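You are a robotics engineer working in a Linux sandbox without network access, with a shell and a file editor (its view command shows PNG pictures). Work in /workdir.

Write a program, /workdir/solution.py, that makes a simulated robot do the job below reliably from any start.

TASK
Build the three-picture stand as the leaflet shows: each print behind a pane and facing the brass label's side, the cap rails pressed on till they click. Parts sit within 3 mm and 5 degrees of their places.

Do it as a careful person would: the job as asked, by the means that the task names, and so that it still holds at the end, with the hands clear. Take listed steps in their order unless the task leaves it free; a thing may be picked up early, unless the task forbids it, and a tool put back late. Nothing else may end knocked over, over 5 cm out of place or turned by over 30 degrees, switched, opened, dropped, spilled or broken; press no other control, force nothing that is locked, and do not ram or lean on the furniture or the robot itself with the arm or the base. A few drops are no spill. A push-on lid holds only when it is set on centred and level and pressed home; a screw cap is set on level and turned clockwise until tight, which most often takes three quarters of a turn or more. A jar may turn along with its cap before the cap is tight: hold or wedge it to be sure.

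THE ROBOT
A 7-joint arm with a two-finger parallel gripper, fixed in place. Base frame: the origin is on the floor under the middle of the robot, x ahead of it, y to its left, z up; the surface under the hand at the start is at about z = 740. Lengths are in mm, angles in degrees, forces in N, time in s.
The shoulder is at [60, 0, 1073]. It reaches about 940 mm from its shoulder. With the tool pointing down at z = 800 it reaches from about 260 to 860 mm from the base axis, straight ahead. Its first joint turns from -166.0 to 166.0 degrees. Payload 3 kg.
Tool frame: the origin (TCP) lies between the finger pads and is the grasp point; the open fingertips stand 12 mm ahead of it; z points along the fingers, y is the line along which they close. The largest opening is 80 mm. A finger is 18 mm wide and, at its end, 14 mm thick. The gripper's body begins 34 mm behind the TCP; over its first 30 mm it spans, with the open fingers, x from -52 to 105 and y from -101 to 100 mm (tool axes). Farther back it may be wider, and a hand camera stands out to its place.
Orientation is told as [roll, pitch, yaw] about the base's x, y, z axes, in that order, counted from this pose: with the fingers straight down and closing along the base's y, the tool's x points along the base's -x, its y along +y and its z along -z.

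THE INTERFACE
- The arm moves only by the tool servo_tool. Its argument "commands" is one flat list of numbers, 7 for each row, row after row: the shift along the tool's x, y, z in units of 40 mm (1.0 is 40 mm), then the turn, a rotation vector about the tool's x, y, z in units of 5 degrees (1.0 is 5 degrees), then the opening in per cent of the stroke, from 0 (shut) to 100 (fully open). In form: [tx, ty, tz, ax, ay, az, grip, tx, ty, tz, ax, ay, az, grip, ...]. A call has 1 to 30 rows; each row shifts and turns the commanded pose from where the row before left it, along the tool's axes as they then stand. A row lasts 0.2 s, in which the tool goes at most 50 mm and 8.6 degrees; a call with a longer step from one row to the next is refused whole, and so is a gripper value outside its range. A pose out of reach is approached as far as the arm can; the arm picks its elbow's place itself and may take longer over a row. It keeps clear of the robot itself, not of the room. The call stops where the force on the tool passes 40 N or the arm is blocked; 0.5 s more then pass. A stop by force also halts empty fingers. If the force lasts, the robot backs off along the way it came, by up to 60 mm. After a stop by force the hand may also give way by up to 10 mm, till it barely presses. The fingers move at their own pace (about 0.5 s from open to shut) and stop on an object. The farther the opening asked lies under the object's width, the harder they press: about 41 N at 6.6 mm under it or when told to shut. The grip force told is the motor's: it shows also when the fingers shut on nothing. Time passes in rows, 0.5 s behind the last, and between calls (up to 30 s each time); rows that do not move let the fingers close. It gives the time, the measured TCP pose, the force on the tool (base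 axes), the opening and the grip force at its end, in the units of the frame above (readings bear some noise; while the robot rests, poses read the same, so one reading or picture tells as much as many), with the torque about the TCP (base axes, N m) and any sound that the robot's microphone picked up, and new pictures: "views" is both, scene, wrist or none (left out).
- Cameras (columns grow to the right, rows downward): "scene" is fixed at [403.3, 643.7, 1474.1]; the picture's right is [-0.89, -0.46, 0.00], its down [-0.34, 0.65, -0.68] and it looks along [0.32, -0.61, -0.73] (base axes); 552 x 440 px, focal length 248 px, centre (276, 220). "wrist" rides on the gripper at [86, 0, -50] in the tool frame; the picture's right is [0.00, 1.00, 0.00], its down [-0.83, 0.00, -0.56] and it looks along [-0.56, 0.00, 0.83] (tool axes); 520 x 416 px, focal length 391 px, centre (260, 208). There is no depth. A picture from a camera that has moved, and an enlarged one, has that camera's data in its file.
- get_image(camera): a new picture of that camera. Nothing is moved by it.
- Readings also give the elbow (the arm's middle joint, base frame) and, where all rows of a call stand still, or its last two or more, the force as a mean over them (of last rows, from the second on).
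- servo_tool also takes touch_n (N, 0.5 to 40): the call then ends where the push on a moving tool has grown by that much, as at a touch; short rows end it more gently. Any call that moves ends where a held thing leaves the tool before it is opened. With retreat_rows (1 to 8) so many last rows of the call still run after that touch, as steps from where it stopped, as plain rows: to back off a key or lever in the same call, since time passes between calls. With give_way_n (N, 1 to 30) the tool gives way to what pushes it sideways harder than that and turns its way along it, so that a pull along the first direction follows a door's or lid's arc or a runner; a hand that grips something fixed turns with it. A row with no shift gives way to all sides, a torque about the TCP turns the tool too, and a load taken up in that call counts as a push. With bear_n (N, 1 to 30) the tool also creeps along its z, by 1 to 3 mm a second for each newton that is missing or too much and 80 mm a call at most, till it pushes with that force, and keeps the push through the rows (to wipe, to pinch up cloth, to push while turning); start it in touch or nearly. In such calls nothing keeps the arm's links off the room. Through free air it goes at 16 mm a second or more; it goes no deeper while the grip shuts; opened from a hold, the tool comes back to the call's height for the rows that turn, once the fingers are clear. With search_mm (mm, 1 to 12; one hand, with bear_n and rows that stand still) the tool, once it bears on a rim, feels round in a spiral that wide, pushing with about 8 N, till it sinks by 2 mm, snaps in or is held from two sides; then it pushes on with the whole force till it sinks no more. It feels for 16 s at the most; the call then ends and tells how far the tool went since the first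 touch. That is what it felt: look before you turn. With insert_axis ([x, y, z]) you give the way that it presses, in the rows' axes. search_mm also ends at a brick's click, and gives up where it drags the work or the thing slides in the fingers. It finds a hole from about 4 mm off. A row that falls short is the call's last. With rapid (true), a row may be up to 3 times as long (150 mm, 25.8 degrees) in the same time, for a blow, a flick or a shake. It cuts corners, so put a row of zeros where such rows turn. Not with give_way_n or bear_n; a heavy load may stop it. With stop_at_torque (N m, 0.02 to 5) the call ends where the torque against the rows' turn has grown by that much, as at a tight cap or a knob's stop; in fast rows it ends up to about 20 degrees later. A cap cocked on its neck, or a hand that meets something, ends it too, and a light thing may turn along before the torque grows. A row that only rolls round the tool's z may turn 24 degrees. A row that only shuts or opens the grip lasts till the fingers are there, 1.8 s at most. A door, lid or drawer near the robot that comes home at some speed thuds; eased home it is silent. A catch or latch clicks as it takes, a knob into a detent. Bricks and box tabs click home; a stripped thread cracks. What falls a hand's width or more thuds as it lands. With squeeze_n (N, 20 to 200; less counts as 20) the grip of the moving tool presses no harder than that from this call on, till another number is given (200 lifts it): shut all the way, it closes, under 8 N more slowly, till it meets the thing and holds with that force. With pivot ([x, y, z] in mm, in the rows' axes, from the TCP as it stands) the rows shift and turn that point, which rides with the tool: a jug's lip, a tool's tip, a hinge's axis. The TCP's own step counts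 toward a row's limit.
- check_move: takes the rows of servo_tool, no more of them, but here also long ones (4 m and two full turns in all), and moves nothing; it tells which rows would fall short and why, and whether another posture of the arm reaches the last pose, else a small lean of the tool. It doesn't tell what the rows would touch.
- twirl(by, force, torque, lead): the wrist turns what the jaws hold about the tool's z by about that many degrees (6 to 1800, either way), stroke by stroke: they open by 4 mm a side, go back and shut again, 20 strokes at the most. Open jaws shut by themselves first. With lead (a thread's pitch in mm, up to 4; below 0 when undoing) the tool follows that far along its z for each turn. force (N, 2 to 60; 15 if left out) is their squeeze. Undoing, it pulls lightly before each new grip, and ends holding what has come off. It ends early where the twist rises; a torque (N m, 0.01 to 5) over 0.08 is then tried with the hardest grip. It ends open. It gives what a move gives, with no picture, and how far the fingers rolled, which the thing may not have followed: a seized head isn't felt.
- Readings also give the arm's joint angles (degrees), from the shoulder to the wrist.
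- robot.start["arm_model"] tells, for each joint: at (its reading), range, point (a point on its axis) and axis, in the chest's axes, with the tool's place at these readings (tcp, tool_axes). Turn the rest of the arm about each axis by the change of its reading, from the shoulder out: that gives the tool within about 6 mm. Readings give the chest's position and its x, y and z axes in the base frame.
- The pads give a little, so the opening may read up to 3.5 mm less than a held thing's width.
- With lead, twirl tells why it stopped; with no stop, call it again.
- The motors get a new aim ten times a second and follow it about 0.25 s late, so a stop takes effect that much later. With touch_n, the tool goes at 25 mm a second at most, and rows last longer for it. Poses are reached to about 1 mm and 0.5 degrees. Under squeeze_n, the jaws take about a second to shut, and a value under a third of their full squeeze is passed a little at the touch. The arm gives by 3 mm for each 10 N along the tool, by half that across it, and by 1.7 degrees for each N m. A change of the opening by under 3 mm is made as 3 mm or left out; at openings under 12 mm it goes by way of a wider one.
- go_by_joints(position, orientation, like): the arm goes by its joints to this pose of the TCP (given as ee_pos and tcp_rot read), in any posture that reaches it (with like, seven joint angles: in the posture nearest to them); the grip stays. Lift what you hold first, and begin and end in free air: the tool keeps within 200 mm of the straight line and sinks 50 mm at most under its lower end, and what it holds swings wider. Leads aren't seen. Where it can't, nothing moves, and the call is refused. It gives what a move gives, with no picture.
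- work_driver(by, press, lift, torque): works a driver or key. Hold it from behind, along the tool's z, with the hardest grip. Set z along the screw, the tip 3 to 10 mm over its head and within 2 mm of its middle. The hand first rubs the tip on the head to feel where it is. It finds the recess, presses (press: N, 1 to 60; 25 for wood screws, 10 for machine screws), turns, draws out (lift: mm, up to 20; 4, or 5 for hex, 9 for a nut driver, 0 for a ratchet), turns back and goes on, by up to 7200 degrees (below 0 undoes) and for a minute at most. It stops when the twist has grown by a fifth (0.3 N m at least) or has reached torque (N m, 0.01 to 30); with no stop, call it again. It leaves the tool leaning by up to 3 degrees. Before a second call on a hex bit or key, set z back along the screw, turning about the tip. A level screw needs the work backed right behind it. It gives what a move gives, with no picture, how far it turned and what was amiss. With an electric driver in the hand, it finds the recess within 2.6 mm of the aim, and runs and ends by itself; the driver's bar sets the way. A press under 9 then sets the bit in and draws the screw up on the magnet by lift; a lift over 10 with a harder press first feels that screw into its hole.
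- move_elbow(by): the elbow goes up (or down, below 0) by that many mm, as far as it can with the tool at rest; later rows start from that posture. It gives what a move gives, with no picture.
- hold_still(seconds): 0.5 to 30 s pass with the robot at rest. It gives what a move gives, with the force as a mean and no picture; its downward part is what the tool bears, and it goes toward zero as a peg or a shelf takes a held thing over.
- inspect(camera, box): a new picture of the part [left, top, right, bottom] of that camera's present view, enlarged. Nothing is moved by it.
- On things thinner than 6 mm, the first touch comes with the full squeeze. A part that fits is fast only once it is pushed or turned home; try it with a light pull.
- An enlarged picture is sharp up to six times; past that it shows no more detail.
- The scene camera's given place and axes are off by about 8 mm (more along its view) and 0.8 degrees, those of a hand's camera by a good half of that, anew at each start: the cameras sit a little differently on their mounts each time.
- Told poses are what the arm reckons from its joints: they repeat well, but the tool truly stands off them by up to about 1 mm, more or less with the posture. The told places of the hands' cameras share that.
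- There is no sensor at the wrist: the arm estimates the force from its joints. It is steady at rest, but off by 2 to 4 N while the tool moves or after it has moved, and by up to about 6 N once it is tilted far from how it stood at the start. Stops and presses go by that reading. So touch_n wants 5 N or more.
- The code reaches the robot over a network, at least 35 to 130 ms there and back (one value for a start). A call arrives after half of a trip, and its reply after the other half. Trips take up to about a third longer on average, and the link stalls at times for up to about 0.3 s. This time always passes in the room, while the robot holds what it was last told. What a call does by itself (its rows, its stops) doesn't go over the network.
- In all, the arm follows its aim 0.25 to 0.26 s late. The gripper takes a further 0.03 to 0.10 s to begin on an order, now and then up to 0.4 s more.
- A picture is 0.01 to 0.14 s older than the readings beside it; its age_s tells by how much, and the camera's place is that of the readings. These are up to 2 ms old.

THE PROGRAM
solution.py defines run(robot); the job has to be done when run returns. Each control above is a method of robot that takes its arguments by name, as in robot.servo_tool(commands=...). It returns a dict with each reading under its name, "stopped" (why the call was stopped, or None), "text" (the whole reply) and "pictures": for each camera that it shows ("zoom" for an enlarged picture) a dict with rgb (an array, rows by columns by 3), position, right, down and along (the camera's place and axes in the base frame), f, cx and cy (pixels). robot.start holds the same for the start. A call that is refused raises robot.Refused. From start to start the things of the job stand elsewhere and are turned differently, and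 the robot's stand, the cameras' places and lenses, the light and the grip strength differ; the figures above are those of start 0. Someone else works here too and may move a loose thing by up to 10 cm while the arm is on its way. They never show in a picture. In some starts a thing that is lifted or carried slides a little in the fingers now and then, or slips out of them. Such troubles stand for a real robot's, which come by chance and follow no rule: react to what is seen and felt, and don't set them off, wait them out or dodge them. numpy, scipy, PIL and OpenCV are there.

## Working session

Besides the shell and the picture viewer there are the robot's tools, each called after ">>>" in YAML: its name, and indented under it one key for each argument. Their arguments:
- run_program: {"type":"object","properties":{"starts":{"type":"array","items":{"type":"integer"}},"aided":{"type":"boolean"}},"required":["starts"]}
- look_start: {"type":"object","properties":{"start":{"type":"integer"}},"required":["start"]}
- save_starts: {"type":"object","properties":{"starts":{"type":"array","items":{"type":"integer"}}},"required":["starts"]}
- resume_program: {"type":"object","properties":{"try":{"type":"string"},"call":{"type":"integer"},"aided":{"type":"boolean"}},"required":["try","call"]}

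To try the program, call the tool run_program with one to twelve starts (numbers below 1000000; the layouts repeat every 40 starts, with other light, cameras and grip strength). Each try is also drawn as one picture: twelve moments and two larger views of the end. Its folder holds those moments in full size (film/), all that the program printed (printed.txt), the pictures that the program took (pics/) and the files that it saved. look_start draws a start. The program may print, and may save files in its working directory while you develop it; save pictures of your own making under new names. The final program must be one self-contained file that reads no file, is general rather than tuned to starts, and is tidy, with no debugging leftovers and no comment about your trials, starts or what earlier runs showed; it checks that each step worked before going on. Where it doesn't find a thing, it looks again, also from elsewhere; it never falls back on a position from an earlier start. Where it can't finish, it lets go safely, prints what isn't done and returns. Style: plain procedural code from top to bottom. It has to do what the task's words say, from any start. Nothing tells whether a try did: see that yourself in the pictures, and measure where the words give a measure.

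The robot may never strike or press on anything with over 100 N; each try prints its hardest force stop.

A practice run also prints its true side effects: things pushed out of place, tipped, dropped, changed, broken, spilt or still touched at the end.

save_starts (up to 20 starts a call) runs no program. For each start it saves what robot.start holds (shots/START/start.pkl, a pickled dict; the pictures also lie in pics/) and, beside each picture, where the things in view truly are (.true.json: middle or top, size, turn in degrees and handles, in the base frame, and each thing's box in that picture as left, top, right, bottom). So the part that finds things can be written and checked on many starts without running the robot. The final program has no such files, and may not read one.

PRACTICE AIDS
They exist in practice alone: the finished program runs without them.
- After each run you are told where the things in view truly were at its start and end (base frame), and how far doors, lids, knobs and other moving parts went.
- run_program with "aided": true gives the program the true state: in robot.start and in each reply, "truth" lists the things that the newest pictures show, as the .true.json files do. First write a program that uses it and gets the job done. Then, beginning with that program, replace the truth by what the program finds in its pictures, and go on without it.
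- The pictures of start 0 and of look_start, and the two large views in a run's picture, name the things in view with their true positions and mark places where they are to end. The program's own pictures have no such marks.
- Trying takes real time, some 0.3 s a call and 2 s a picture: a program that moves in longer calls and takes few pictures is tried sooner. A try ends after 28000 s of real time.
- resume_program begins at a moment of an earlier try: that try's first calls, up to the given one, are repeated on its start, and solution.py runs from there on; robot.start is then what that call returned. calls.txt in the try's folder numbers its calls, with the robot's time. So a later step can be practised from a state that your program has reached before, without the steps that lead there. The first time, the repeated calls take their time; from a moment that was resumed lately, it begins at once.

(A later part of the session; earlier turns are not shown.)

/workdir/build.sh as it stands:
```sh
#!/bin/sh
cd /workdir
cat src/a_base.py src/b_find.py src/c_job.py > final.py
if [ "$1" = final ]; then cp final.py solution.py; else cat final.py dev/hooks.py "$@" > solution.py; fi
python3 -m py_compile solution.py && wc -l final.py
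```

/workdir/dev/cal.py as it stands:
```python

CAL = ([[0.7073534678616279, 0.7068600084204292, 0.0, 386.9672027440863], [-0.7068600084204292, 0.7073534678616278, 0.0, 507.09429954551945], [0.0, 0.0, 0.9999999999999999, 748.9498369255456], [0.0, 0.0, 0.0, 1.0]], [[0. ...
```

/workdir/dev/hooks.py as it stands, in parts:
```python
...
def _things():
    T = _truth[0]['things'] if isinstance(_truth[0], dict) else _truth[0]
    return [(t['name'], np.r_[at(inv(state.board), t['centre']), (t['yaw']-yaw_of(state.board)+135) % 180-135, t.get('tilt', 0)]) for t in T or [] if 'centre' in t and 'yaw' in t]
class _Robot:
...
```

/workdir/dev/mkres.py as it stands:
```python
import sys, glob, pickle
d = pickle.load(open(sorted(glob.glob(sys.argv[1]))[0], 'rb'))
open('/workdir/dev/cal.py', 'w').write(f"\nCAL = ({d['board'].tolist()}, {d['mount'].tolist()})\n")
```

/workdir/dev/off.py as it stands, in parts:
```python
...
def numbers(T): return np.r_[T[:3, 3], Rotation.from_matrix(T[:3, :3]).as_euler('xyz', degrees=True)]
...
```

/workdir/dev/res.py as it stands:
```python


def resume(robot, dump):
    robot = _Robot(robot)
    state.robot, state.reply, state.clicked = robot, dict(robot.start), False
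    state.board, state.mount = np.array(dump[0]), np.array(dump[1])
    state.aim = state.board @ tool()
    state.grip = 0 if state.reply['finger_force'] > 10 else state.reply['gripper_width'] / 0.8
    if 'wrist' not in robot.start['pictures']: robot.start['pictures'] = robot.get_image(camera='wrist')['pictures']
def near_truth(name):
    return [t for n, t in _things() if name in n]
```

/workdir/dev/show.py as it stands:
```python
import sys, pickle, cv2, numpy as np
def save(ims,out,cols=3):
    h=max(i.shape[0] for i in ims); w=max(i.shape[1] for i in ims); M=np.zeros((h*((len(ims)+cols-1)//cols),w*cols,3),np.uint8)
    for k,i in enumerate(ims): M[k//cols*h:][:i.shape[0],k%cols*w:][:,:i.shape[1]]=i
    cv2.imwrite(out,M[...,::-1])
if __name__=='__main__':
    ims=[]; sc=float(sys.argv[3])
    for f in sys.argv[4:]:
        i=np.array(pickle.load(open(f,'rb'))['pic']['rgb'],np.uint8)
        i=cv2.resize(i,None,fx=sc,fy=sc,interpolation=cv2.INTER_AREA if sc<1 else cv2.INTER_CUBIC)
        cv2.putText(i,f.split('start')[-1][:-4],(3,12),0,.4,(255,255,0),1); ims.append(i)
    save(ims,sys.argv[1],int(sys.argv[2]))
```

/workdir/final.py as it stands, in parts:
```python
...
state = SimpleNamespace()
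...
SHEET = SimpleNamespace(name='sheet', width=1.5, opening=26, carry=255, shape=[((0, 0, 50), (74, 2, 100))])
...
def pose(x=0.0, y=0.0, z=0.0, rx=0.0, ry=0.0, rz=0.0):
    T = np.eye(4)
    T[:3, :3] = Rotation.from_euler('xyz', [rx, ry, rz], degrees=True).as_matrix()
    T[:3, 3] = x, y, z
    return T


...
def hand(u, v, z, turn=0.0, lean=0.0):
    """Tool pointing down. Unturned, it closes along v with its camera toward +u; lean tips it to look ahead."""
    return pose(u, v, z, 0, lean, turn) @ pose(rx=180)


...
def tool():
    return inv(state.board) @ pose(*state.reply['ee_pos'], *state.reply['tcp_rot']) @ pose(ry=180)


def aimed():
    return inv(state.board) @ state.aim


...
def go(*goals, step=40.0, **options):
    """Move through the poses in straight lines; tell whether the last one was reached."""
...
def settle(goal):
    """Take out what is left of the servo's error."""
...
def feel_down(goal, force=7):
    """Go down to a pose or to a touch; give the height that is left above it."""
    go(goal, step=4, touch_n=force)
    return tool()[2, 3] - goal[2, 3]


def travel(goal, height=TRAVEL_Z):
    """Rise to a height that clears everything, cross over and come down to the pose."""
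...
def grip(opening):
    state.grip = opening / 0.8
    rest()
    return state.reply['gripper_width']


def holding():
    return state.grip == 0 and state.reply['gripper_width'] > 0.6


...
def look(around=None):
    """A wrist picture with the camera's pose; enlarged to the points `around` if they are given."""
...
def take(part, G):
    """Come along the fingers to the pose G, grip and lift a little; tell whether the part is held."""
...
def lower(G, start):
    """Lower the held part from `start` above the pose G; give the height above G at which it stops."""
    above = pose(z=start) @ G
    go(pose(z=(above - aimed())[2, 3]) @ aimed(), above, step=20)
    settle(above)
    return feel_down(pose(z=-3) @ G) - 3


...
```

>>> resume_program:
  try: "024_start11"
  call: 315
  aided: true

```text
start 11: the program ran to its end; ended at 520 s after 9 calls; force stops 0; side effects: trio pillar0 is still touched; picture: runs/025_start11/film.png
truly, at the start (base frame, mm): grooved gilt frame middle [613.0, 359.0, 808.0], turned -45.0 degrees; red flower print middle [161.0, 656.0, 799.0], turned -45.0 degrees; acrylic pane middle [161.0, 812.0, 799.0], turned -45.0 degrees; grooved gilt frame middle [535.0, 281.0, 808.0], turned -45.0 degrees; blue flower print middle [84.0, 579.0, 799.0], turned -45.0 degrees; acrylic pane middle [84.0, 734.0, 799.0], turned -45.0 degrees; grooved gilt frame middle [457.0, 203.0, 808.0], turned -45.0 degrees; yellow flower print middle [239.0, 734.0, 799.0], turned -45.0 degrees; acrylic pane middle [6.0, 656.0, 799.0], turned -45.0 degrees; brass pillar middle [670.0, 260.0, 810.0], turned -45.0 degrees; brass pillar middle [599.0, 189.0, 810.0], turned -45.0 degrees; cap rail middle [209.0, 481.0, 756.0], turned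 7.0 degrees; cap rail middle [284.0, 404.0, 756.0], turned -48.0 degrees; cap rail middle [373.0, 316.0, 756.0], turned -43.0 degrees; walnut plinth middle [387.0, 507.0, 764.0], turned -45.0 degrees; mantel job board middle [348.0, 468.0, 754.0], turned -45.0 degrees
truly, at the end (base frame, mm): grooved gilt frame middle [316.0, 579.0, 824.0], turned -44.0 degrees; red flower print middle [318.0, 581.0, 832.0], turned -44.0 degrees; acrylic pane middle [460.0, 435.0, 832.0], turned -44.0 degrees; grooved gilt frame middle [389.0, 508.0, 824.0], turned -44.0 degrees; blue flower print middle [391.0, 510.0, 832.0], turned -44.0 degrees; acrylic pane middle [387.0, 507.0, 832.0], turned -44.0 degrees; grooved gilt frame middle [462.0, 437.0, 824.0], turned -44.0 degrees; yellow flower print middle [463.0, 438.0, 832.0], turned -44.0 degrees; acrylic pane middle [315.0, 578.0, 832.0], turned -44.0 degrees; brass pillar middle [516.0, 396.0, 871.0], turned -45.0 degrees; brass pillar middle [267.0, 627.0, 826.0], turned -44.0 degrees; cap rail middle [316.0, 579.0, 883.0], turned 136.0 degrees; cap rail middle [389.0, 508.0, 883.0], turned -44.0 degrees; cap rail middle [462.0, 437.0, 883.0], turned -44.0 degrees; walnut plinth middle [389.0, 508.0, 764.0], turned -44.0 degrees; mantel job board middle [348.0, 468.0, 754.0], turned -45.0 degrees
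start 11.2 [169.9   1.2 110.9   0.2   0.   -0. ] [170.5   0.6  78.1  -0.    1. ] [0.3, -0.7, 2.0]
opened 37.8 [169.8  -0.2 110.5   0.1   0.   -0. ] [170.5   7.7  78.1  -0.    8. ] [-2.3, -2.3, 2.0]
up 38.1 [169.7   0.5 155.3   0.2   0.   -0. ] [169.8  12.6 122.1  -0.    2. ] [-0.4, -0.2, -0.5]
```

```bash
cd /workdir && python3 dev/show.py /tmp/a.png 3 1 runs/025_start11/d00*
```

```text
(no output)
```

View /tmp/a.png

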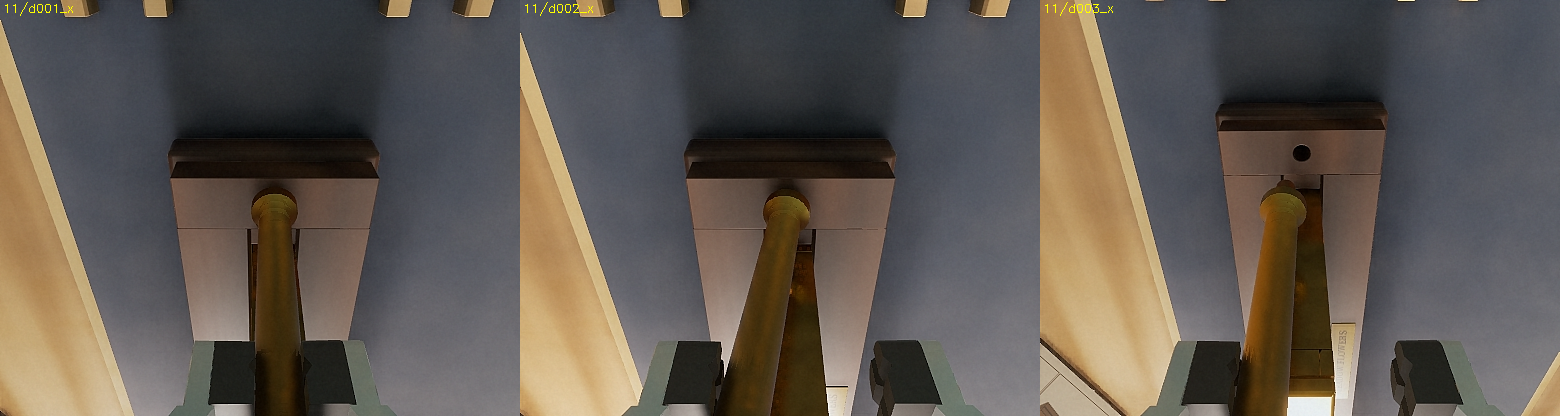

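```bash
cd /workdir && cat > dev/x.py <<'E'
def run(robot):
    resume(robot, CAL); _tag[0] = 'x'
    def tell(*a):
        look(); t = max(near_truth('pillar'), key=lambda t: t[0]); print(*a, state.reply['gripper_width'], numbers(tool() @ pose(rx=180))[:3], t); return t
    state.grip = 50
    travel(hand(375, 25, 150))
    for z in (88, 88, 86, 86, 90, 90, 90, 92, 92, 92, 84, 82):
        G = hand(375, 25, z)
        go(pose(z=12) @ G); settle(pose(z=12) @ G)
        left = feel_down(G, 6)
        w = grip(0); go(pose(z=10) @ aimed(), step=10); feel_down(pose(z=-3) @ G); grip(26)
        t = tell(z, round(left, 1), w)
        if t[4] > 3: grip(0); grip(60); tell('again'); break
        if left > 1.5: break
E
./build.sh dev/res.py dev/cal.py dev/x.py
```

```text
716 final.py
```

>>> resume_program:
  try: "024_start11"
  call: 300
  aided: true

```text
start 11: the program ran to its end; ended at 519 s after 26 calls; force stops 0; side effects: none; picture: runs/026_start11/film.png
truly, at the start (base frame, mm): grooved gilt frame middle [613.0, 359.0, 808.0], turned -45.0 degrees; red flower print middle [161.0, 656.0, 799.0], turned -45.0 degrees; acrylic pane middle [161.0, 812.0, 799.0], turned -45.0 degrees; grooved gilt frame middle [535.0, 281.0, 808.0], turned -45.0 degrees; blue flower print middle [84.0, 579.0, 799.0], turned -45.0 degrees; acrylic pane middle [84.0, 734.0, 799.0], turned -45.0 degrees; grooved gilt frame middle [457.0, 203.0, 808.0], turned -45.0 degrees; yellow flower print middle [239.0, 734.0, 799.0], turned -45.0 degrees; acrylic pane middle [6.0, 656.0, 799.0], turned -45.0 degrees; brass pillar middle [670.0, 260.0, 810.0], turned -45.0 degrees; brass pillar middle [599.0, 189.0, 810.0], turned -45.0 degrees; cap rail middle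 [209.0, 481.0, 756.0], turned 7.0 degrees; cap rail middle [284.0, 404.0, 756.0], turned -48.0 degrees; cap rail middle [373.0, 316.0, 756.0], turned -43.0 degrees; walnut plinth middle [387.0, 507.0, 764.0], turned -45.0 degrees; mantel job board middle [348.0, 468.0, 754.0], turned -45.0 degrees
truly, at the end (base frame, mm): grooved gilt frame middle [315.0, 579.0, 824.0], turned -45.0 degrees; red flower print middle [317.0, 581.0, 832.0], turned -45.0 degrees; acrylic pane middle [457.0, 433.0, 832.0], turned -45.0 degrees; grooved gilt frame middle [387.0, 507.0, 824.0], turned -45.0 degrees; blue flower print middle [389.0, 509.0, 832.0], turned -45.0 degrees; acrylic pane middle [385.0, 506.0, 832.0], turned -45.0 degrees; grooved gilt frame middle [459.0, 434.0, 824.0], turned -45.0 degrees; yellow flower print middle [460.0, 436.0, 832.0], turned -45.0 degrees; acrylic pane middle [314.0, 577.0, 832.0], turned -45.0 degrees; brass pillar middle [669.0, 260.0, 810.0], turned -45.0 degrees; brass pillar middle [267.0, 627.0, 826.0], turned -45.0 degrees; cap rail middle [315.0, 579.0, 883.0], turned 135.0 degrees; cap rail middle [387.0, 507.0, 883.0], turned -45.0 degrees; cap rail middle [459.0, 434.0, 883.0], turned -45.0 degrees; walnut plinth middle [387.0, 507.0, 764.0], turned -45.0 degrees; mantel job board middle [348.0, 468.0, 754.0], turned -45.0 degrees
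88 1.2 11.5 26.2 [375.3  25.4  89.2] [374.9  25.3  61.1  -0.    0. ]
88 1.1 11.2 26.2 [375.1  25.2  89. ] [374.9  25.3  61.1  -0.    0. ]
86 2.9 11.2 26.2 [375.1  25.7  89.1] [374.2  24.6  61.1  -0.    0. ]
```

```bash
cd /workdir && cat > dev/x.py <<'E'
def run(robot):
    resume(robot, CAL); _tag[0] = 'x'
    def tell(*a):
        look(); t = max(near_truth('pillar'), key=lambda t: t[0]); print(*a, state.reply['gripper_width'], numbers(tool() @ pose(rx=180))[:3], t); return t
    state.grip = 50
    travel(hand(375, 25, 150))
    for z in (90, 90, 90, 90, 89, 89, 91, 91, 92, 92, 93, 93, 94):
        G = hand(375, 25, z)
        go(pose(z=12) @ G); settle(pose(z=12) @ G)
        left = feel_down(G, 6); z1 = tool()[2, 3]
        w = grip(0); L = [round(lower(pose(du, dv) @ G, 19), 1) for du, dv in ((0, 5), (2.5, 0), (0, -2.2), (0, 0.8))]
        if L[-1] > 5: L.append(lower(G, 19))
        grip(26)
        t = tell(z, round(z1, 1), w, *L)
        if t[4] > 3: break
E
./build.sh dev/res.py dev/cal.py dev/x.py
```

```text
716 final.py
```

>>> resume_program:
  try: "024_start11"
  call: 300
  aided: true

```text
start 11: the program ran to its end; ended at 648 s after 142 calls; force stops 0; side effects: none; picture: runs/027_start11/film.png
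truly, at the start (base frame, mm): grooved gilt frame middle [613.0, 359.0, 808.0], turned -45.0 degrees; red flower print middle [161.0, 656.0, 799.0], turned -45.0 degrees; acrylic pane middle [161.0, 812.0, 799.0], turned -45.0 degrees; grooved gilt frame middle [535.0, 281.0, 808.0], turned -45.0 degrees; blue flower print middle [84.0, 579.0, 799.0], turned -45.0 degrees; acrylic pane middle [84.0, 734.0, 799.0], turned -45.0 degrees; grooved gilt frame middle [457.0, 203.0, 808.0], turned -45.0 degrees; yellow flower print middle [239.0, 734.0, 799.0], turned -45.0 degrees; acrylic pane middle [6.0, 656.0, 799.0], turned -45.0 degrees; brass pillar middle [670.0, 260.0, 810.0], turned -45.0 degrees; brass pillar middle [599.0, 189.0, 810.0], turned -45.0 degrees; cap rail middle [209.0, 481.0, 756.0], turned 7.0 degrees; cap rail middle [284.0, 404.0, 756.0], turned -48.0 degrees; cap rail middle [373.0, 316.0, 756.0], turned -43.0 degrees; walnut plinth middle [387.0, 507.0, 764.0], turned -45.0 degrees; mantel job board middle [348.0, 468.0, 754.0], turned -45.0 degrees
truly, at the end (base frame, mm): grooved gilt frame middle [315.0, 579.0, 824.0], turned -45.0 degrees; red flower print middle [317.0, 581.0, 832.0], turned -45.0 degrees; acrylic pane middle [457.0, 433.0, 832.0], turned -45.0 degrees; grooved gilt frame middle [387.0, 507.0, 824.0], turned -45.0 degrees; blue flower print middle [389.0, 509.0, 832.0], turned -45.0 degrees; acrylic pane middle [385.0, 506.0, 832.0], turned -45.0 degrees; grooved gilt frame middle [459.0, 434.0, 824.0], turned -45.0 degrees; yellow flower print middle [461.0, 436.0, 832.0], turned -45.0 degrees; acrylic pane middle [314.0, 577.0, 832.0], turned -45.0 degrees; brass pillar middle [717.0, 213.0, 758.0], turned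 176.0 degrees; brass pillar middle [267.0, 627.0, 826.0], turned -45.0 degrees; cap rail middle [315.0, 579.0, 883.0], turned 135.0 degrees; cap rail middle [387.0, 507.0, 883.0], turned -45.0 degrees; cap rail middle [459.0, 434.0, 883.0], turned -45.0 degrees; walnut plinth middle [387.0, 507.0, 764.0], turned -45.0 degrees; mantel job board middle [348.0, 468.0, 754.0], turned -45.0 degrees
90 89.0 11.2 14.1 13.9 14.0 -0.9 26.2 [375.2  25.9  89.1] [374.9  25.3  61.1  -0.    0. ]
90 89.3 11.2 14.5 14.5 14.4 -0.4 26.2 [375.5  25.5  89.6] [374.9  25.3  61.1  -0.    0. ]
90 89.5 11.2 14.6 14.5 14.5 -0.4 26.2 [375.4  25.6  89.6] [374.9  25.3  61.1  -0.    0. ]
90 89.9 11.2 14.8 14.9 14.8 -0.1 26.2 [374.9  26.1  89.9] [374.9  25.3  61.1  -0.    0. ]
89 89.0 11.2 15.0 15.1 15.0 0.1 26.2 [375.   26.   89.1] [374.9  25.3  61.1  -0.    0. ]
89 89.1 11.2 14.9 15.0 15.0 -0.1 26.2 [375.7  25.7  89. ] [375.6  24.6  61.1  -0.    0. ]
91 91.3 11.2 15.5 15.5 15.4 0.5 26.2 [375.6  25.6  91.5] [374.9  25.3  61.1  -0.    0. ]
91 91.2 11.2 15.0 15.0 15.0 -0.0 26.2 [375.4  25.6  91. ] [374.9  25.3  61.1  -0.    0. ]
92 91.8 11.2 15.2 -0.1 14.9 14.7 14.750163074454576 26.2 [374.8  25.2 106.8] [441.3  25.3   9.1  41.  101. ]
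```

```bash
cd /workdir && python3 dev/mkres.py 'runs/024_start41/d017*'; cat > dev/x.py <<'E'
def run(robot):
    resume(robot, CAL); _tag[0] = 'x'
    def tell(*a):
        look(); t = min(near_truth('pane'), key=lambda t: np.linalg.norm(t[:3] - tool()[:3, 3])); print(*a, state.reply['t'], state.reply['gripper_width'], state.reply['finger_force'], numbers(tool() @ pose(rx=180))[:3], t[:3] - tool()[:3, 3], t[3:]); return t
    z = 70
    print(take(SHEET, hand(-375.7, -165, z)), state.reply['t'])
    print(travel(hand(-102, -2.2, 221), 235), state.reply['stopped']); tell('carried')
E
./build.sh dev/res.py dev/cal.py dev/x.py
```

```text
716 final.py
```

>>> resume_program:
  try: "024_start41"
  call: 165
  aided: true

```text
start 41: the program ran to its end; ended at 261 s after 9 calls; force stops 0; side effects: trio pane2 is still touched; picture: runs/028_start41/film.png
truly, at the start (base frame, mm): grooved gilt frame middle [719.0, 394.0, 808.0], turned -45.0 degrees; red flower print middle [268.0, 692.0, 799.0], turned -45.0 degrees; acrylic pane middle [268.0, 847.0, 799.0], turned -45.0 degrees; grooved gilt frame middle [641.0, 316.0, 808.0], turned -45.0 degrees; blue flower print middle [190.0, 614.0, 799.0], turned -45.0 degrees; acrylic pane middle [190.0, 770.0, 799.0], turned -45.0 degrees; grooved gilt frame middle [564.0, 238.0, 808.0], turned -45.0 degrees; yellow flower print middle [345.0, 770.0, 799.0], turned -45.0 degrees; acrylic pane middle [112.0, 692.0, 799.0], turned -45.0 degrees; brass pillar middle [776.0, 295.0, 810.0], turned -45.0 degrees; brass pillar middle [705.0, 224.0, 810.0], turned -45.0 degrees; cap rail middle [302.0, 528.0, 756.0], turned -41.0 degrees; cap rail middle [402.0, 408.0, 756.0], turned -141.0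 degrees; cap rail middle [479.0, 351.0, 756.0], turned -43.0 degrees; mantel job board middle [454.0, 503.0, 754.0], turned -45.0 degrees
truly, at the end (base frame, mm): grooved gilt frame middle [421.0, 615.0, 824.0], turned -45.0 degrees; red flower print middle [423.0, 617.0, 832.0], turned -45.0 degrees; acrylic pane middle [268.0, 847.0, 799.0], turned -45.0 degrees; grooved gilt frame middle [493.0, 543.0, 824.0], turned -45.0 degrees; acrylic pane middle [190.0, 770.0, 799.0], turned -45.0 degrees; grooved gilt frame middle [565.0, 470.0, 824.0], turned -45.0 degrees; yellow flower print middle [567.0, 472.0, 832.0], turned -45.0 degrees; acrylic pane middle [419.0, 612.0, 950.0], turned -45.0 degrees; brass pillar middle [776.0, 295.0, 810.0], turned -45.0 degrees; brass pillar middle [705.0, 224.0, 810.0], turned -45.0 degrees; cap rail middle [302.0, 528.0, 756.0], turned -41.0 degrees; cap rail middle [479.0, 351.0, 756.0], turned -43.0 degrees; walnut plinth middle [493.0, 542.0, 764.0], turned -45.0 degrees; mantel job board middle [454.0, 503.0, 754.0], turned -45.0 degrees; leaflet middle [721.0, 751.0, 873.0], turned -49.0 degrees
True 256.3
True None
carried 260.6 1.5 40.4 [-101.8   -3.6  221.6] [  0.4   0.5 -20.6] [-0.  0.]
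```

```bash
cd /workdir && sed -i 's/z = 70/z = 90/; s/221), 235)/241), 255)/' dev/x.py; ./build.sh dev/res.py dev/cal.py dev/x.py; grep -E "take|lower|!!" runs/024_start1/log.txt | cut -c1-170 | sed -n 7,24p
```

```text
716 final.py
[127 #85]    match_edges [-265. -165.    0.    0.    0.    0.] -> ([-265.  -161.7    0.     0.     0.     0. ], 0.64) d013 truth blue flower print [-264.9 -162.8   49.8  
[127 #85]    flower_colour pic -265.00 -165 -> blue 
[135 #89]    take sheet [-265. -165.   90.   -0.    0.    0.] -> True tool [-264.7 -165.1  115.6   -0.     0.2   -0. ] F [ 0.1  0.1 -1. ] w 1.5
[147 #93]    lower [  0.    2.2 123.   -0.    0.    0. ] 118 -> 0.91 tool [  0.1   2.8 123.9   0.3   0.2   0.1] F [-1.1 -0.1  5.6] w 1.5
[160 #102]    match_edges [-265.  -55.    0.    0.    0.    0.] -> ([-264.9  -51.9    0.     0.     0.     0. ], 0.64) d014 truth red flower print [-264.7  -52.5   49.8  
[160 #102]    flower_colour pic -264.85 -55 -> red 
[169 #107]    take sheet [-264.9  -55.    90.    -0.     0.     0. ] -> True tool [-264.3  -55.1  114.7   -0.     0.1    0.3] F [-0.1 -0.2  0.2] w 1.5
[183 #114]    lower [-102.     2.2  123.    -0.     0.     0. ] 118 -> 0.01 tool [-101.7    2.9  123.    -0.     0.1   -0.1] F [ 1.1 -0.8  1.8] w 1.5
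[196 #123]    match_edges [-265.   55.    0.    0.    0.    0.] -> ([-264.6   58.3    0.     0.     0.     0. ], 0.59) d015 truth yellow flower print [-265.2   57.1   49.
[196 #123]    flower_colour pic -264.64 55 -> yellow 
[205 #128]    take sheet [-264.6   55.    92.    -0.    20.     0. ] -> True tool [-264.5   54.3  115.9   -0.1   20.1    0.1] F [-0.4  1.3 -0.4] w 1.5
[212 #133]    lower [-265. -165.   92.   -0.   20.    0.] 45 -> 18.41 tool [-264.7 -165.3  110.4   -0.1   20.     0.1] F [-0.6  1.5 -0.7] w 1.5
[217 #136]    lower [-265. -170.   92.   -0.   20.    0.] 40 -> 18.81 tool [-265.1 -169.4  110.8   -0.1   20.1    0.1] F [ 0.3 -0.7  2.5] w 1.5
[220 #138]    lower [-265. -165.   92.   -0.   20.    0.] 24 -> -1.29 tool [-265.  -164.2   90.7   -0.1   20.1    0.1] F [0.1 1.  2.1] w 1.5
[227 #143]    match_edges [-265. -165.    0.    0.    0.    0.] -> ([-265.  -163.9    0.     0.     0.     0.4], 0.63) d016 truth yellow flower print [-264.9 -164.2   49.
[227 #143]    flower_colour pic -265.00 -165 -> yellow 
[238 #150]    take sheet [-265. -165.   90.   -0.    0.    0.] -> True tool [-265.2 -165.5  114.9   -0.     0.1   -0. ] F [-2.   0.4 -0.5] w 0.8
[249 #153]    lower [102.    2.2 123.   -0.    0.    0. ] 118 -> 15.81 tool [102.3   2.8 138.8  -0.    0.1  -0. ] F [-1.3  0.2 -0.1] w 0.8
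```

>>> resume_program:
  try: "024_start41"
  call: 165
  aided: true

```text
start 41: the program ran to its end; ended at 261 s after 9 calls; force stops 0; side effects: trio pane2 is still touched; picture: runs/029_start41/film.png
truly, at the start (base frame, mm): grooved gilt frame middle [719.0, 394.0, 808.0], turned -45.0 degrees; red flower print middle [268.0, 692.0, 799.0], turned -45.0 degrees; acrylic pane middle [268.0, 847.0, 799.0], turned -45.0 degrees; grooved gilt frame middle [641.0, 316.0, 808.0], turned -45.0 degrees; blue flower print middle [190.0, 614.0, 799.0], turned -45.0 degrees; acrylic pane middle [190.0, 770.0, 799.0], turned -45.0 degrees; grooved gilt frame middle [564.0, 238.0, 808.0], turned -45.0 degrees; yellow flower print middle [345.0, 770.0, 799.0], turned -45.0 degrees; acrylic pane middle [112.0, 692.0, 799.0], turned -45.0 degrees; brass pillar middle [776.0, 295.0, 810.0], turned -45.0 degrees; brass pillar middle [705.0, 224.0, 810.0], turned -45.0 degrees; cap rail middle [302.0, 528.0, 756.0], turned -41.0 degrees; cap rail middle [402.0, 408.0, 756.0], turned -141.0 degrees; cap rail middle [479.0, 351.0, 756.0], turned -43.0 degrees; mantel job board middle [454.0, 503.0, 754.0], turned -45.0 degrees
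truly, at the end (base frame, mm): grooved gilt frame middle [421.0, 615.0, 824.0], turned -45.0 degrees; red flower print middle [423.0, 617.0, 832.0], turned -45.0 degrees; acrylic pane middle [268.0, 847.0, 799.0], turned -45.0 degrees; grooved gilt frame middle [493.0, 543.0, 824.0], turned -45.0 degrees; acrylic pane middle [190.0, 770.0, 799.0], turned -45.0 degrees; grooved gilt frame middle [565.0, 470.0, 824.0], turned -45.0 degrees; yellow flower print middle [567.0, 472.0, 832.0], turned -45.0 degrees; acrylic pane middle [420.0, 612.0, 950.0], turned -45.0 degrees; brass pillar middle [776.0, 295.0, 810.0], turned -45.0 degrees; brass pillar middle [705.0, 224.0, 810.0], turned -45.0 degrees; cap rail middle [302.0, 528.0, 756.0], turned -41.0 degrees; walnut plinth middle [493.0, 542.0, 764.0], turned -45.0 degrees; mantel job board middle [454.0, 503.0, 754.0], turned -45.0 degrees; leaflet middle [721.0, 751.0, 873.0], turned -49.0 degrees
True 256.3
True None
carried 260.5 1.5 39.8 [-101.7   -2.4  242.1] [  1.   -0.  -41.1] [-0.  0.]
```

```bash
cd /workdir && cat > dev/x.py <<'E'
def run(robot):
    robot = _Robot(robot)
    state.robot, state.reply, state.grip, state.clicked = robot, robot.start, 100, False
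    state.board, state.mount = np.eye(4), pose(86, 0, -50, -34.15, 0, 90)
    state.aim = tool(); _tag[0] = 'x'
    T = robot.start['truth']; T = T['things'] if isinstance(T, dict) else T
    b = [t for t in T if 'red' in t['name']][0]; c = b['centre']
    state.board = pose(c[0], c[1], 749, rz=b['yaw']) @ pose(265, 55)
    places = [(-265, -165), (-265, -55), (-375, -165), (-375, -55)]
    z = 68; n = 0; events = []
    for u, v in places:
        G = hand(u, v, z); state.grip = 30
        travel(pose(z=50) @ G)
        while n < 50:
            n += 1
            go(G); t0 = state.reply['t']; W = [grip(0)]
            if W[0] < 0.6: events.append(f'n{n} nogrip'); break
            legs = [[pose(z=25) @ G], [hand(u, v, 235), hand(u + 200, v, 235), hand(u, v, 235)]]
            if n % 5 == 0: legs += [[hand(u + 200, v, 235), hand(u, v, 235)] * 3] * 3
            legs += [[pose(z=55) @ G]]
            for k, leg in enumerate(legs):
                ok = go(*leg, step=10 if k == 0 else 40); W.append(state.reply['gripper_width'])
                if not ok or not holding(): break
            if not holding():
                look(); events.append(f"n{n} t{t0:.0f} LOST leg {k} after {state.reply['t'] - t0:.1f}s at {numbers(tool())[:3]} {state.reply['stopped']} {W}"); break
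            settle(pose(z=55) @ G)
            left = feel_down(pose(z=-3) @ G) - 3
            if left > 2.5:
                look(); t = min(_things(), key=lambda t: np.linalg.norm(t[1][:3] - tool()[:3, 3]))[1]
                events.append(f'n{n} t{t0:.0f} left {left:.1f} bottom {t[2] - 50:.0f} du {t[0] - u:.0f} tilt {t[4]} {W}')
                if t[2] - 50 > 10: lower(pose(y=1) @ G, left + 5)
            grip(24)
    print(n, 'lifts', f"{state.reply['t']:.0f}s", *events, sep='\n')
E
./build.sh dev/res.py dev/x.py
```

```text
716 final.py
```

>>> run_program:
  starts: [1,7,18,41]
  aided: true

```text
start 1: the program ran to its end; ended at 996 s after 571 calls; force stops 28, the hardest at 48 N; side effects: none; picture: runs/030_start1/film.png
truly, at the start (base frame, mm): grooved gilt frame middle [719.0, 394.0, 808.0], turned -45.0 degrees; red flower print middle [268.0, 692.0, 799.0], turned -45.0 degrees; acrylic pane middle [268.0, 847.0, 799.0], turned -45.0 degrees; grooved gilt frame middle [641.0, 316.0, 808.0], turned -45.0 degrees; blue flower print middle [190.0, 614.0, 799.0], turned -45.0 degrees; acrylic pane middle [190.0, 770.0, 799.0], turned -45.0 degrees; grooved gilt frame middle [564.0, 238.0, 808.0], turned -45.0 degrees; yellow flower print middle [345.0, 770.0, 799.0], turned -45.0 degrees; acrylic pane middle [112.0, 692.0, 799.0], turned -45.0 degrees; brass pillar middle [776.0, 295.0, 810.0], turned -45.0 degrees; brass pillar middle [705.0, 224.0, 810.0], turned -45.0 degrees; cap rail middle [302.0, 528.0, 756.0], turned -41.0 degrees; cap rail middle [402.0, 408.0, 756.0], turned -141.0 degrees; cap rail middle [479.0, 351.0, 756.0], turned -43.0 degrees
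truly, at the end (base frame, mm): red flower print middle [267.0, 692.0, 799.0], turned -45.0 degrees; acrylic pane middle [267.0, 847.0, 799.0], turned -45.0 degrees; acrylic pane middle [189.0, 769.0, 799.0], turned -45.0 degrees; yellow flower print middle [345.0, 769.0, 799.0], turned -45.0 degrees; acrylic pane middle [111.0, 692.0, 799.0], turned -45.0 degrees; shirt tray middle [295.0, 1080.0, 785.0], turned -45.0 degrees; yellow shirt middle [294.0, 1084.0, 776.0], its own corners (two of the hem, then the upper outer ends) [[230.0, 999.0, 746.0], [310.0, 1044.0, 746.0], [386.0, 1090.0, 752.0], [204.0, 1074.0, 745.0]], the middle of its top edge [330.0, 1191.0, 752.0], 21% lying open; mantel job board middle [454.0, 504.0, 754.0], turned -45.0 degrees; walnut plinth middle [493.0, 543.0, 764.0], turned -45.0 degrees
50
lifts
996s
n2 t20 left 28.3 bottom 20 du -0 tilt 0.0 [1.5, 1.5, 1.5, 1.5]
n3 t35 left 17.6 bottom 20 du 1 tilt 0.0 [1.5, 1.5, 1.5, 1.5]
n4 t53 left 17.7 bottom 20 du 1 tilt 1.0 [1.5, 1.5, 1.5, 1.5]
n5 t71 left 17.8 bottom 20 du 1 tilt 0.0 [3.4, 1.5, 1.5, 1.5, 1.5, 1.5, 1.5]
n6 t108 left 18.1 bottom 20 du 2 tilt 1.0 [2.0, 1.5, 1.5, 1.5]
n7 t125 left 17.8 bottom 20 du 3 tilt 0.0 [3.4, 1.5, 1.5, 1.5]
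n8 t142 left 18.1 bottom 20 du 4 tilt 1.0 [19.5, 1.5, 1.5, 1.5]
n9 t159 left 17.8 bottom 20 du 4 tilt 0.0 [3.2, 1.5, 1.5, 1.5]
n10 t176 left 17.6 bottom 20 du 4 tilt 0.0 [2.1, 1.5, 1.5, 1.5, 1.5, 1.5, 1.5]
n11 t212 left 17.9 bottom 20 du 5 tilt 1.0 [3.2, 1.5, 1.5, 1.5]
n12 t228 left 18.0 bottom 20 du 7 tilt 0.0 [19.7, 1.5, 1.5, 1.5]
n15 t271 left 20.2 bottom 20 du 8 tilt 0.0 [1.5, 1.5, 1.5, 1.5, 1.5, 1.5, 1.5]
n16 t310 left 18.2 bottom 20 du 11 tilt 0.0 [20.2, 1.5, 1.5, 1.5]
n17 t326 left 17.9 bottom 20 du 11 tilt 0.0 [20.2, 1.5, 1.5, 1.5]
n18 t343 left 17.9 bottom 20 du 13 tilt 0.0 [21.0, 1.5, 1.5, 1.5]
n19 t360 left 18.1 bottom 20 du 13 tilt 1.0 [19.3, 1.5, 1.5, 1.5]
n20 t377 left 17.4 bottom 20 du 13 tilt 0.0 [3.1, 1.5, 1.5, 1.5, 1.5, 1.5, 1.5]
n21 t413 left 17.7 bottom 20 du 15 tilt 0.0 [1.5, 1.5, 1.5, 1.5]
n22 t430 left 17.8 bottom 20 du 15 tilt 0.0 [3.1, 1.5, 1.5, 1.5]
n23 t448 left 28.0 bottom 20 du 15 tilt 0.0 [3.2, 1.5, 1.5, 1.5]
n25 t476 left 19.3 bottom 20 du 18 tilt 0.0 [1.5, 1.5, 1.5, 1.5, 1.5, 1.5, 1.5]
n26 t512 left 18.2 bottom 20 du 18 tilt 1.0 [18.3, 1.5, 1.5, 1.5]
n30 t568 left 22.3 bottom 0 du 18 tilt 1.0 [1.5, 1.5, 1.5, 1.5, 1.5, 1.5, 1.5]
n32 t614 left 19.4 bottom 20 du 18 tilt 0.0 [1.5, 1.5, 1.5, 1.5]
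n34 t645 left 18.7 bottom 20 du 20 tilt 0.0 [1.5, 1.5, 1.5, 1.5]
n45 t848 left 19.6 bottom 20 du 22 tilt 0.0 [1.5, 1.5, 1.5, 1.5, 1.5, 1.5, 1.5]
n46 t887 left 18.0 bottom 20 du 22 tilt 0.0 [18.6, 1.5, 1.5, 1.5]
n47 t905 left 19.3 bottom 21 du 25 tilt 2.0 [19.7, 1.5, 1.5, 1.5]
n48 t925 left 17.6 bottom 20 du 30 tilt 0.0 [2.0, 1.5, 1.5, 1.5]

start 7: the program ran to its end; ended at 1029 s after 689 calls; force stops 46, the hardest at 45 N; side effects: none; picture: runs/030_start7/film.png
truly, at the start (base frame, mm): grooved gilt frame middle [648.0, 394.0, 808.0], turned -45.0 degrees; red flower print middle [197.0, 692.0, 799.0], turned -45.0 degrees; acrylic pane middle [197.0, 847.0, 799.0], turned -45.0 degrees; grooved gilt frame middle [571.0, 316.0, 808.0], turned -45.0 degrees; blue flower print middle [119.0, 614.0, 799.0], turned -45.0 degrees; acrylic pane middle [119.0, 770.0, 799.0], turned -45.0 degrees; grooved gilt frame middle [493.0, 238.0, 808.0], turned -45.0 degrees; yellow flower print middle [275.0, 770.0, 799.0], turned -45.0 degrees; acrylic pane middle [41.0, 692.0, 799.0], turned -45.0 degrees; brass pillar middle [705.0, 295.0, 810.0], turned -45.0 degrees; brass pillar middle [634.0, 224.0, 810.0], turned -45.0 degrees; cap rail middle [218.0, 533.0, 756.0], turned 84.0 degrees; cap rail middle [324.0, 421.0, 756.0], turned -125.0 degrees; cap rail middle [408.0, 351.0, 756.0], turned -43.0 degrees
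truly, at the end (base frame, mm): grooved gilt frame middle [648.0, 394.0, 808.0], turned -45.0 degrees; red flower print middle [196.0, 692.0, 799.0], turned -45.0 degrees; acrylic pane middle [196.0, 847.0, 799.0], turned -45.0 degrees; grooved gilt frame middle [570.0, 317.0, 808.0], turned -45.0 degrees; blue flower print middle [163.0, 653.0, 770.0], turned -45.0 degrees; acrylic pane middle [118.0, 769.0, 799.0], turned -45.0 degrees; grooved gilt frame middle [492.0, 239.0, 808.0], turned -45.0 degrees; yellow flower print middle [274.0, 769.0, 799.0], turned -45.0 degrees; acrylic pane middle [40.0, 692.0, 799.0], turned -45.0 degrees; brass pillar middle [705.0, 295.0, 810.0], turned -45.0 degrees; brass pillar middle [634.0, 225.0, 810.0], turned -45.0 degrees; cap rail middle [217.0, 534.0, 756.0], turned 84.0 degrees; cap rail middle [323.0, 422.0, 756.0], turned -125.0 degrees; cap rail middle [408.0, 352.0, 756.0], turned -43.0 degrees; shirt tray middle [224.0, 1080.0, 785.0], turned -45.0 degrees; mantel job board middle [383.0, 504.0, 754.0], turned -45.0 degrees
 t231 left 17.7 bottom 20 du 7 tilt 1.0 [3.2, 1.6, 1.6, 1.6]
n13 t246 left 17.7 bottom 20 du 7 tilt 1.0 [2.0, 1.6, 1.6, 1.6]
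n14 t262 left 17.9 bottom 20 du 8 tilt 1.0 [2.0, 1.6, 1.6, 1.6]
n15 t277 left 17.4 bottom 20 du 7 tilt 1.0 [1.6, 1.6, 1.6, 1.6, 1.6, 1.6, 1.6]
n16 t316 left 17.7 bottom 20 du 8 tilt 1.0 [3.0, 1.6, 1.6, 1.6]
n17 t332 left 17.7 bottom 20 du 10 tilt 1.0 [2.0, 1.6, 1.6, 1.6]
n18 t347 left 17.7 bottom 20 du 10 tilt 1.0 [3.0, 1.6, 1.6, 1.6]
n19 t363 left 17.6 bottom 20 du 11 tilt 0.0 [2.0, 1.6, 1.6, 1.6]
n20 t381 left 17.6 bottom 20 du 11 tilt 2.0 [2.0, 1.6, 1.6, 1.6, 1.6, 1.6, 1.6]
n21 t417 left 36.5 bottom 27 du 7 tilt 14.0 [3.0, 1.6, 1.6, 1.6]
n22 t434 left 17.5 bottom 20 du -4 tilt 1.0 [1.6, 1.6, 1.6, 1.6]
n23 t448 left 17.7 bottom 20 du -3 tilt 1.0 [3.2, 1.6, 1.6, 1.6]
n24 t465 left 17.6 bottom 20 du -1 tilt 1.0 [2.8, 1.6, 1.6, 1.6]
n25 t480 left 17.7 bottom 20 du -1 tilt 1.0 [1.6, 1.6, 1.6, 1.6, 1.6, 1.6, 1.6]
n26 t516 left 17.8 bottom 20 du -1 tilt 1.0 [2.2, 1.6, 1.6, 1.6]
n27 t532 left 17.8 bottom 20 du -0 tilt 1.0 [2.2, 1.6, 1.6, 1.6]
n28 t548 left 17.7 bottom 20 du 1 tilt 1.0 [2.2, 1.6, 1.6, 1.6]
n29 t563 left 17.7 bottom 20 du 1 tilt 0.0 [3.2, 1.6, 1.6, 1.6]
n30 t581 left 17.7 bottom 20 du 2 tilt 2.0 [2.2, 1.6, 1.6, 1.6, 1.6, 1.6, 1.6]
n31 t617 left 19.4 bottom 20 du 2 tilt 0.0 [1.8, 1.6, 1.6, 1.6]
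n33 t648 left 22.1 bottom 20 du 4 tilt 0.0 [1.6, 1.6, 1.6, 1.6]
n34 t666 left 20.8 bottom 21 du 3 tilt 2.0 [1.6, 1.6, 1.6, 1.6]
n35 t683 left 17.7 bottom 20 du 5 tilt 1.0 [20.6, 1.6, 1.6, 1.6, 1.6, 1.6, 1.6]
n36 t718 left 17.8 bottom 20 du 6 tilt 1.0 [2.8, 1.6, 1.6, 1.6]
n37 t734 left 17.6 bottom 20 du 6 tilt 1.0 [1.6, 1.6, 1.6, 1.6]
n38 t750 left 28.7 bottom 23 du 4 tilt 6.0 [2.0, 1.6, 1.6, 1.6]
n39 t767 left 17.8 bottom 20 du -1 tilt 0.0 [1.6, 1.6, 1.6, 1.6]
n40 t782 left 17.6 bottom 20 du -0 tilt 2.0 [2.0, 1.6, 1.6, 1.6, 1.6, 1.6, 1.6]
n41 t819 left 17.3 bottom 20 du -0 tilt 0.0 [3.4, 1.6, 1.6, 1.6]
n42 t837 left 17.8 bottom 20 du 1 tilt 1.0 [2.0, 1.6, 1.6, 1.6]
n43 t853 left 17.9 bottom 20 du 1 tilt 0.0 [3.2, 1.6, 1.6, 1.6]
n44 t871 left 18.2 bottom 20 du 2 tilt 1.0 [3.2, 1.6, 1.6, 1.6]
n45 t886 left 17.7 bottom 20 du 2 tilt 1.0 [2.0, 1.6, 1.6, 1.6, 1.6, 1.6, 1.6]
n46 t923 left 17.7 bottom 20 du 3 tilt 0.0 [2.0, 2.0, 2.0, 2.0]
n47 t939 left 17.5 bottom 20 du 4 tilt 0.0 [3.2, 1.6, 1.6, 1.6]
n49 t971 left 20.0 bottom 20 du 4 tilt 0.0 [1.6, 1.6, 1.6, 1.6]
n50 t988 left 17.8 bottom 20 du 4 tilt 1.0 [1.6, 1.6, 1.6, 1.6, 1.6, 1.6, 1.6]

start 18: the program ran to its end; ended at 15 s after 12 calls; force stops 0; side effects: none; picture: runs/030_start18/film.png
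truly, at the start (base frame, mm): grooved gilt frame middle [330.0, 687.0, 808.0], turned 0.0 degrees; red flower print middle [-200.0, 578.0, 799.0], turned 0.0 degrees; acrylic pane middle [-310.0, 688.0, 799.0], turned 0.0 degrees; grooved gilt frame middle [330.0, 577.0, 808.0], turned 0.0 degrees; blue flower print middle [-200.0, 468.0, 799.0], turned 0.0 degrees; acrylic pane middle [-310.0, 578.0, 799.0], turned 0.0 degrees; grooved gilt frame middle [330.0, 467.0, 808.0], turned 0.0 degrees; yellow flower print middle [-200.0, 688.0, 799.0], turned 0.0 degrees; acrylic pane middle [-310.0, 468.0, 799.0], turned 0.0 degrees; brass pillar middle [440.0, 657.0, 810.0], turned 0.0 degrees; brass pillar middle [440.0, 557.0, 810.0], turned 0.0 degrees; cap rail middle [-60.0, 487.0, 756.0], turned 4.0 degrees; cap rail middle [95.0, 492.0, 756.0], turned 108.0 degrees; cap rail middle [190.0, 487.0, 756.0], turned 2.0 degrees
truly, at the end (base frame, mm): grooved gilt frame middle [330.0, 687.0, 808.0], turned 0.0 degrees; red flower print middle [-200.0, 578.0, 799.0], turned 0.0 degrees; acrylic pane middle [-310.0, 688.0, 799.0], turned 0.0 degrees; grooved gilt frame middle [330.0, 577.0, 808.0], turned 0.0 degrees; blue flower print middle [-200.0, 468.0, 799.0], turned 0.0 degrees; acrylic pane middle [-310.0, 578.0, 799.0], turned 0.0 degrees; grooved gilt frame middle [330.0, 467.0, 808.0], turned 0.0 degrees; yellow flower print middle [-200.0, 688.0, 799.0], turned 0.0 degrees; acrylic pane middle [-310.0, 468.0, 799.0], turned 0.0 degrees; brass pillar middle [440.0, 657.0, 810.0], turned 0.0 degrees; brass pillar middle [440.0, 557.0, 810.0], turned 0.0 degrees; cap rail middle [-60.0, 487.0, 756.0], turned 4.0 degrees; cap rail middle [95.0, 492.0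, 756.0], turned 108.0 degrees; cap rail middle [190.0, 487.0, 756.0], turned 2.0 degrees; mantel job board middle [65.0, 577.0, 754.0], turned 0.0 degrees; walnut plinth middle [65.0, 632.0, 764.0], turned 0.0 degrees
4
lifts
15s
n1 nogrip
n2 nogrip
n3 nogrip
n4 nogrip

start 41: the program ran to its end; ended at 946 s after 545 calls; force stops 20, the hardest at 48 N; side effects: none; picture: runs/030_start41/film.png
truly, at the start (base frame, mm): grooved gilt frame middle [719.0, 394.0, 808.0], turned -45.0 degrees; red flower print middle [268.0, 692.0, 799.0], turned -45.0 degrees; acrylic pane middle [268.0, 847.0, 799.0], turned -45.0 degrees; grooved gilt frame middle [641.0, 316.0, 808.0], turned -45.0 degrees; blue flower print middle [190.0, 614.0, 799.0], turned -45.0 degrees; acrylic pane middle [190.0, 770.0, 799.0], turned -45.0 degrees; grooved gilt frame middle [564.0, 238.0, 808.0], turned -45.0 degrees; yellow flower print middle [345.0, 770.0, 799.0], turned -45.0 degrees; acrylic pane middle [112.0, 692.0, 799.0], turned -45.0 degrees; brass pillar middle [776.0, 295.0, 810.0], turned -45.0 degrees; brass pillar middle [705.0, 224.0, 810.0], turned -45.0 degrees; cap rail middle [302.0, 528.0, 756.0], turned -41.0 degrees; cap rail middle [402.0, 408.0, 756.0], turned -141.0 degrees; cap rail middle [479.0, 351.0, 756.0], turned -43.0 degrees; mantel job board middle [454.0, 503.0, 754.0], turned -45.0 degrees
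truly, at the end (base frame, mm): grooved gilt frame middle [719.0, 394.0, 808.0], turned -45.0 degrees; red flower print middle [267.0, 692.0, 799.0], turned -45.0 degrees; acrylic pane middle [267.0, 847.0, 799.0], turned -45.0 degrees; grooved gilt frame middle [641.0, 316.0, 808.0], turned -45.0 degrees; blue flower print middle [193.0, 610.0, 799.0], turned -45.0 degrees; acrylic pane middle [189.0, 769.0, 799.0], turned -45.0 degrees; grooved gilt frame middle [563.0, 239.0, 808.0], turned -45.0 degrees; yellow flower print middle [345.0, 769.0, 799.0], turned -45.0 degrees; acrylic pane middle [111.0, 692.0, 799.0], turned -45.0 degrees; brass pillar middle [776.0, 295.0, 810.0], turned -45.0 degrees; brass pillar middle [705.0, 224.0, 810.0], turned -45.0 degrees; cap rail middle [302.0, 529.0, 756.0], turned -41.0 degrees; cap rail middle [402.0, 409.0, 756.0], turned -141.0 degrees; cap rail middle [479.0, 352.0, 756.0], turned -43.0 degrees; shirt tray middle [295.0, 1080.0, 785.0], turned -45.0 degrees; yellow shirt middle [294.0, 1084.0, 776.0], its own corners (two of the hem, then the upper outer ends) [[230.0, 999.0, 746.0], [310.0, 1044.0, 746.0], [386.0, 1090.0, 752.0], [204.0, 1074.0, 745.0]], the middle of its top edge [330.0, 1191.0, 752.0], 21% lying open
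50
lifts
946s
n1 t6 left 20.2 bottom 20 du -0 tilt 0.0 [1.5, 1.5, 1.5, 1.5]
n3 t36 left 20.0 bottom 20 du 1 tilt 0.0 [1.5, 1.5, 1.5, 1.5]
n4 t54 left 18.0 bottom 20 du 4 tilt 0.0 [19.5, 1.5, 1.5, 1.5]
n5 t70 left 18.4 bottom 20 du 4 tilt 1.0 [3.0, 1.5, 1.5, 1.5, 1.5, 1.5, 1.5]
n6 t106 left 18.0 bottom 20 du 4 tilt 0.0 [3.0, 1.5, 1.5, 1.5]
n8 t136 left 19.3 bottom 20 du 5 tilt 0.0 [1.5, 1.5, 1.5, 1.5]
n9 t151 left 17.7 bottom 20 du 5 tilt 1.0 [20.1, 1.5, 1.5, 1.5]
n10 t167 left 18.5 bottom 20 du 6 tilt 0.0 [20.4, 1.5, 1.5, 1.5, 1.5, 1.5, 1.5]
n11 t202 left 18.4 bottom 20 du 6 tilt 1.0 [21.0, 1.5, 1.5, 1.5]
n12 t217 left 17.5 bottom 20 du 6 tilt 0.0 [21.0, 1.5, 1.5, 1.5]
n16 t295 left 19.9 bottom 20 du 9 tilt 0.0 [1.5, 1.5, 1.5, 1.5]
n18 t324 left 19.2 bottom 20 du 9 tilt 0.0 [1.5, 1.5, 1.5, 1.5]
n19 t341 left 20.6 bottom 21 du 9 tilt 2.0 [21.0, 1.5, 1.5, 1.5]
n20 t358 left 17.9 bottom 20 du 7 tilt 0.0 [21.0, 1.5, 1.5, 1.5, 1.5, 1.5, 1.5]
n21 t394 left 17.7 bottom 20 du 8 tilt 0.0 [20.7, 1.5, 1.5, 1.5]
n22 t410 left 18.2 bottom 20 du 10 tilt 1.0 [3.0, 1.5, 1.5, 1.5]
n23 t426 left 17.9 bottom 20 du 11 tilt 0.0 [21.0, 1.5, 1.5, 1.5]
n24 t441 left 17.8 bottom 20 du 11 tilt 0.0 [3.0, 1.5, 1.5, 1.5]
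n31 t579 left 19.9 bottom 20 du 13 tilt 0.0 [1.5, 1.5, 1.5, 1.5]
n36 t672 left 13.6 bottom 4 du 13 tilt 7.0 [1.5, 1.5, 1.5, 1.5]
n37 t686 left 19.7 bottom 20 du 6 tilt 0.0 [1.5, 1.5, 1.5, 1.5]
n38 t701 left 18.1 bottom 20 du 8 tilt 0.0 [21.0, 1.5, 1.5, 1.5]
n39 t717 left 10.1 bottom 0 du 8 tilt 0.0 [20.7, 1.5, 1.5, 1.5]
n40 t733 left 4.2 bottom 1 du 7 tilt 2.0 [1.5, 2.1, 1.5, 1.5, 1.5, 1.5, 1.5]
```

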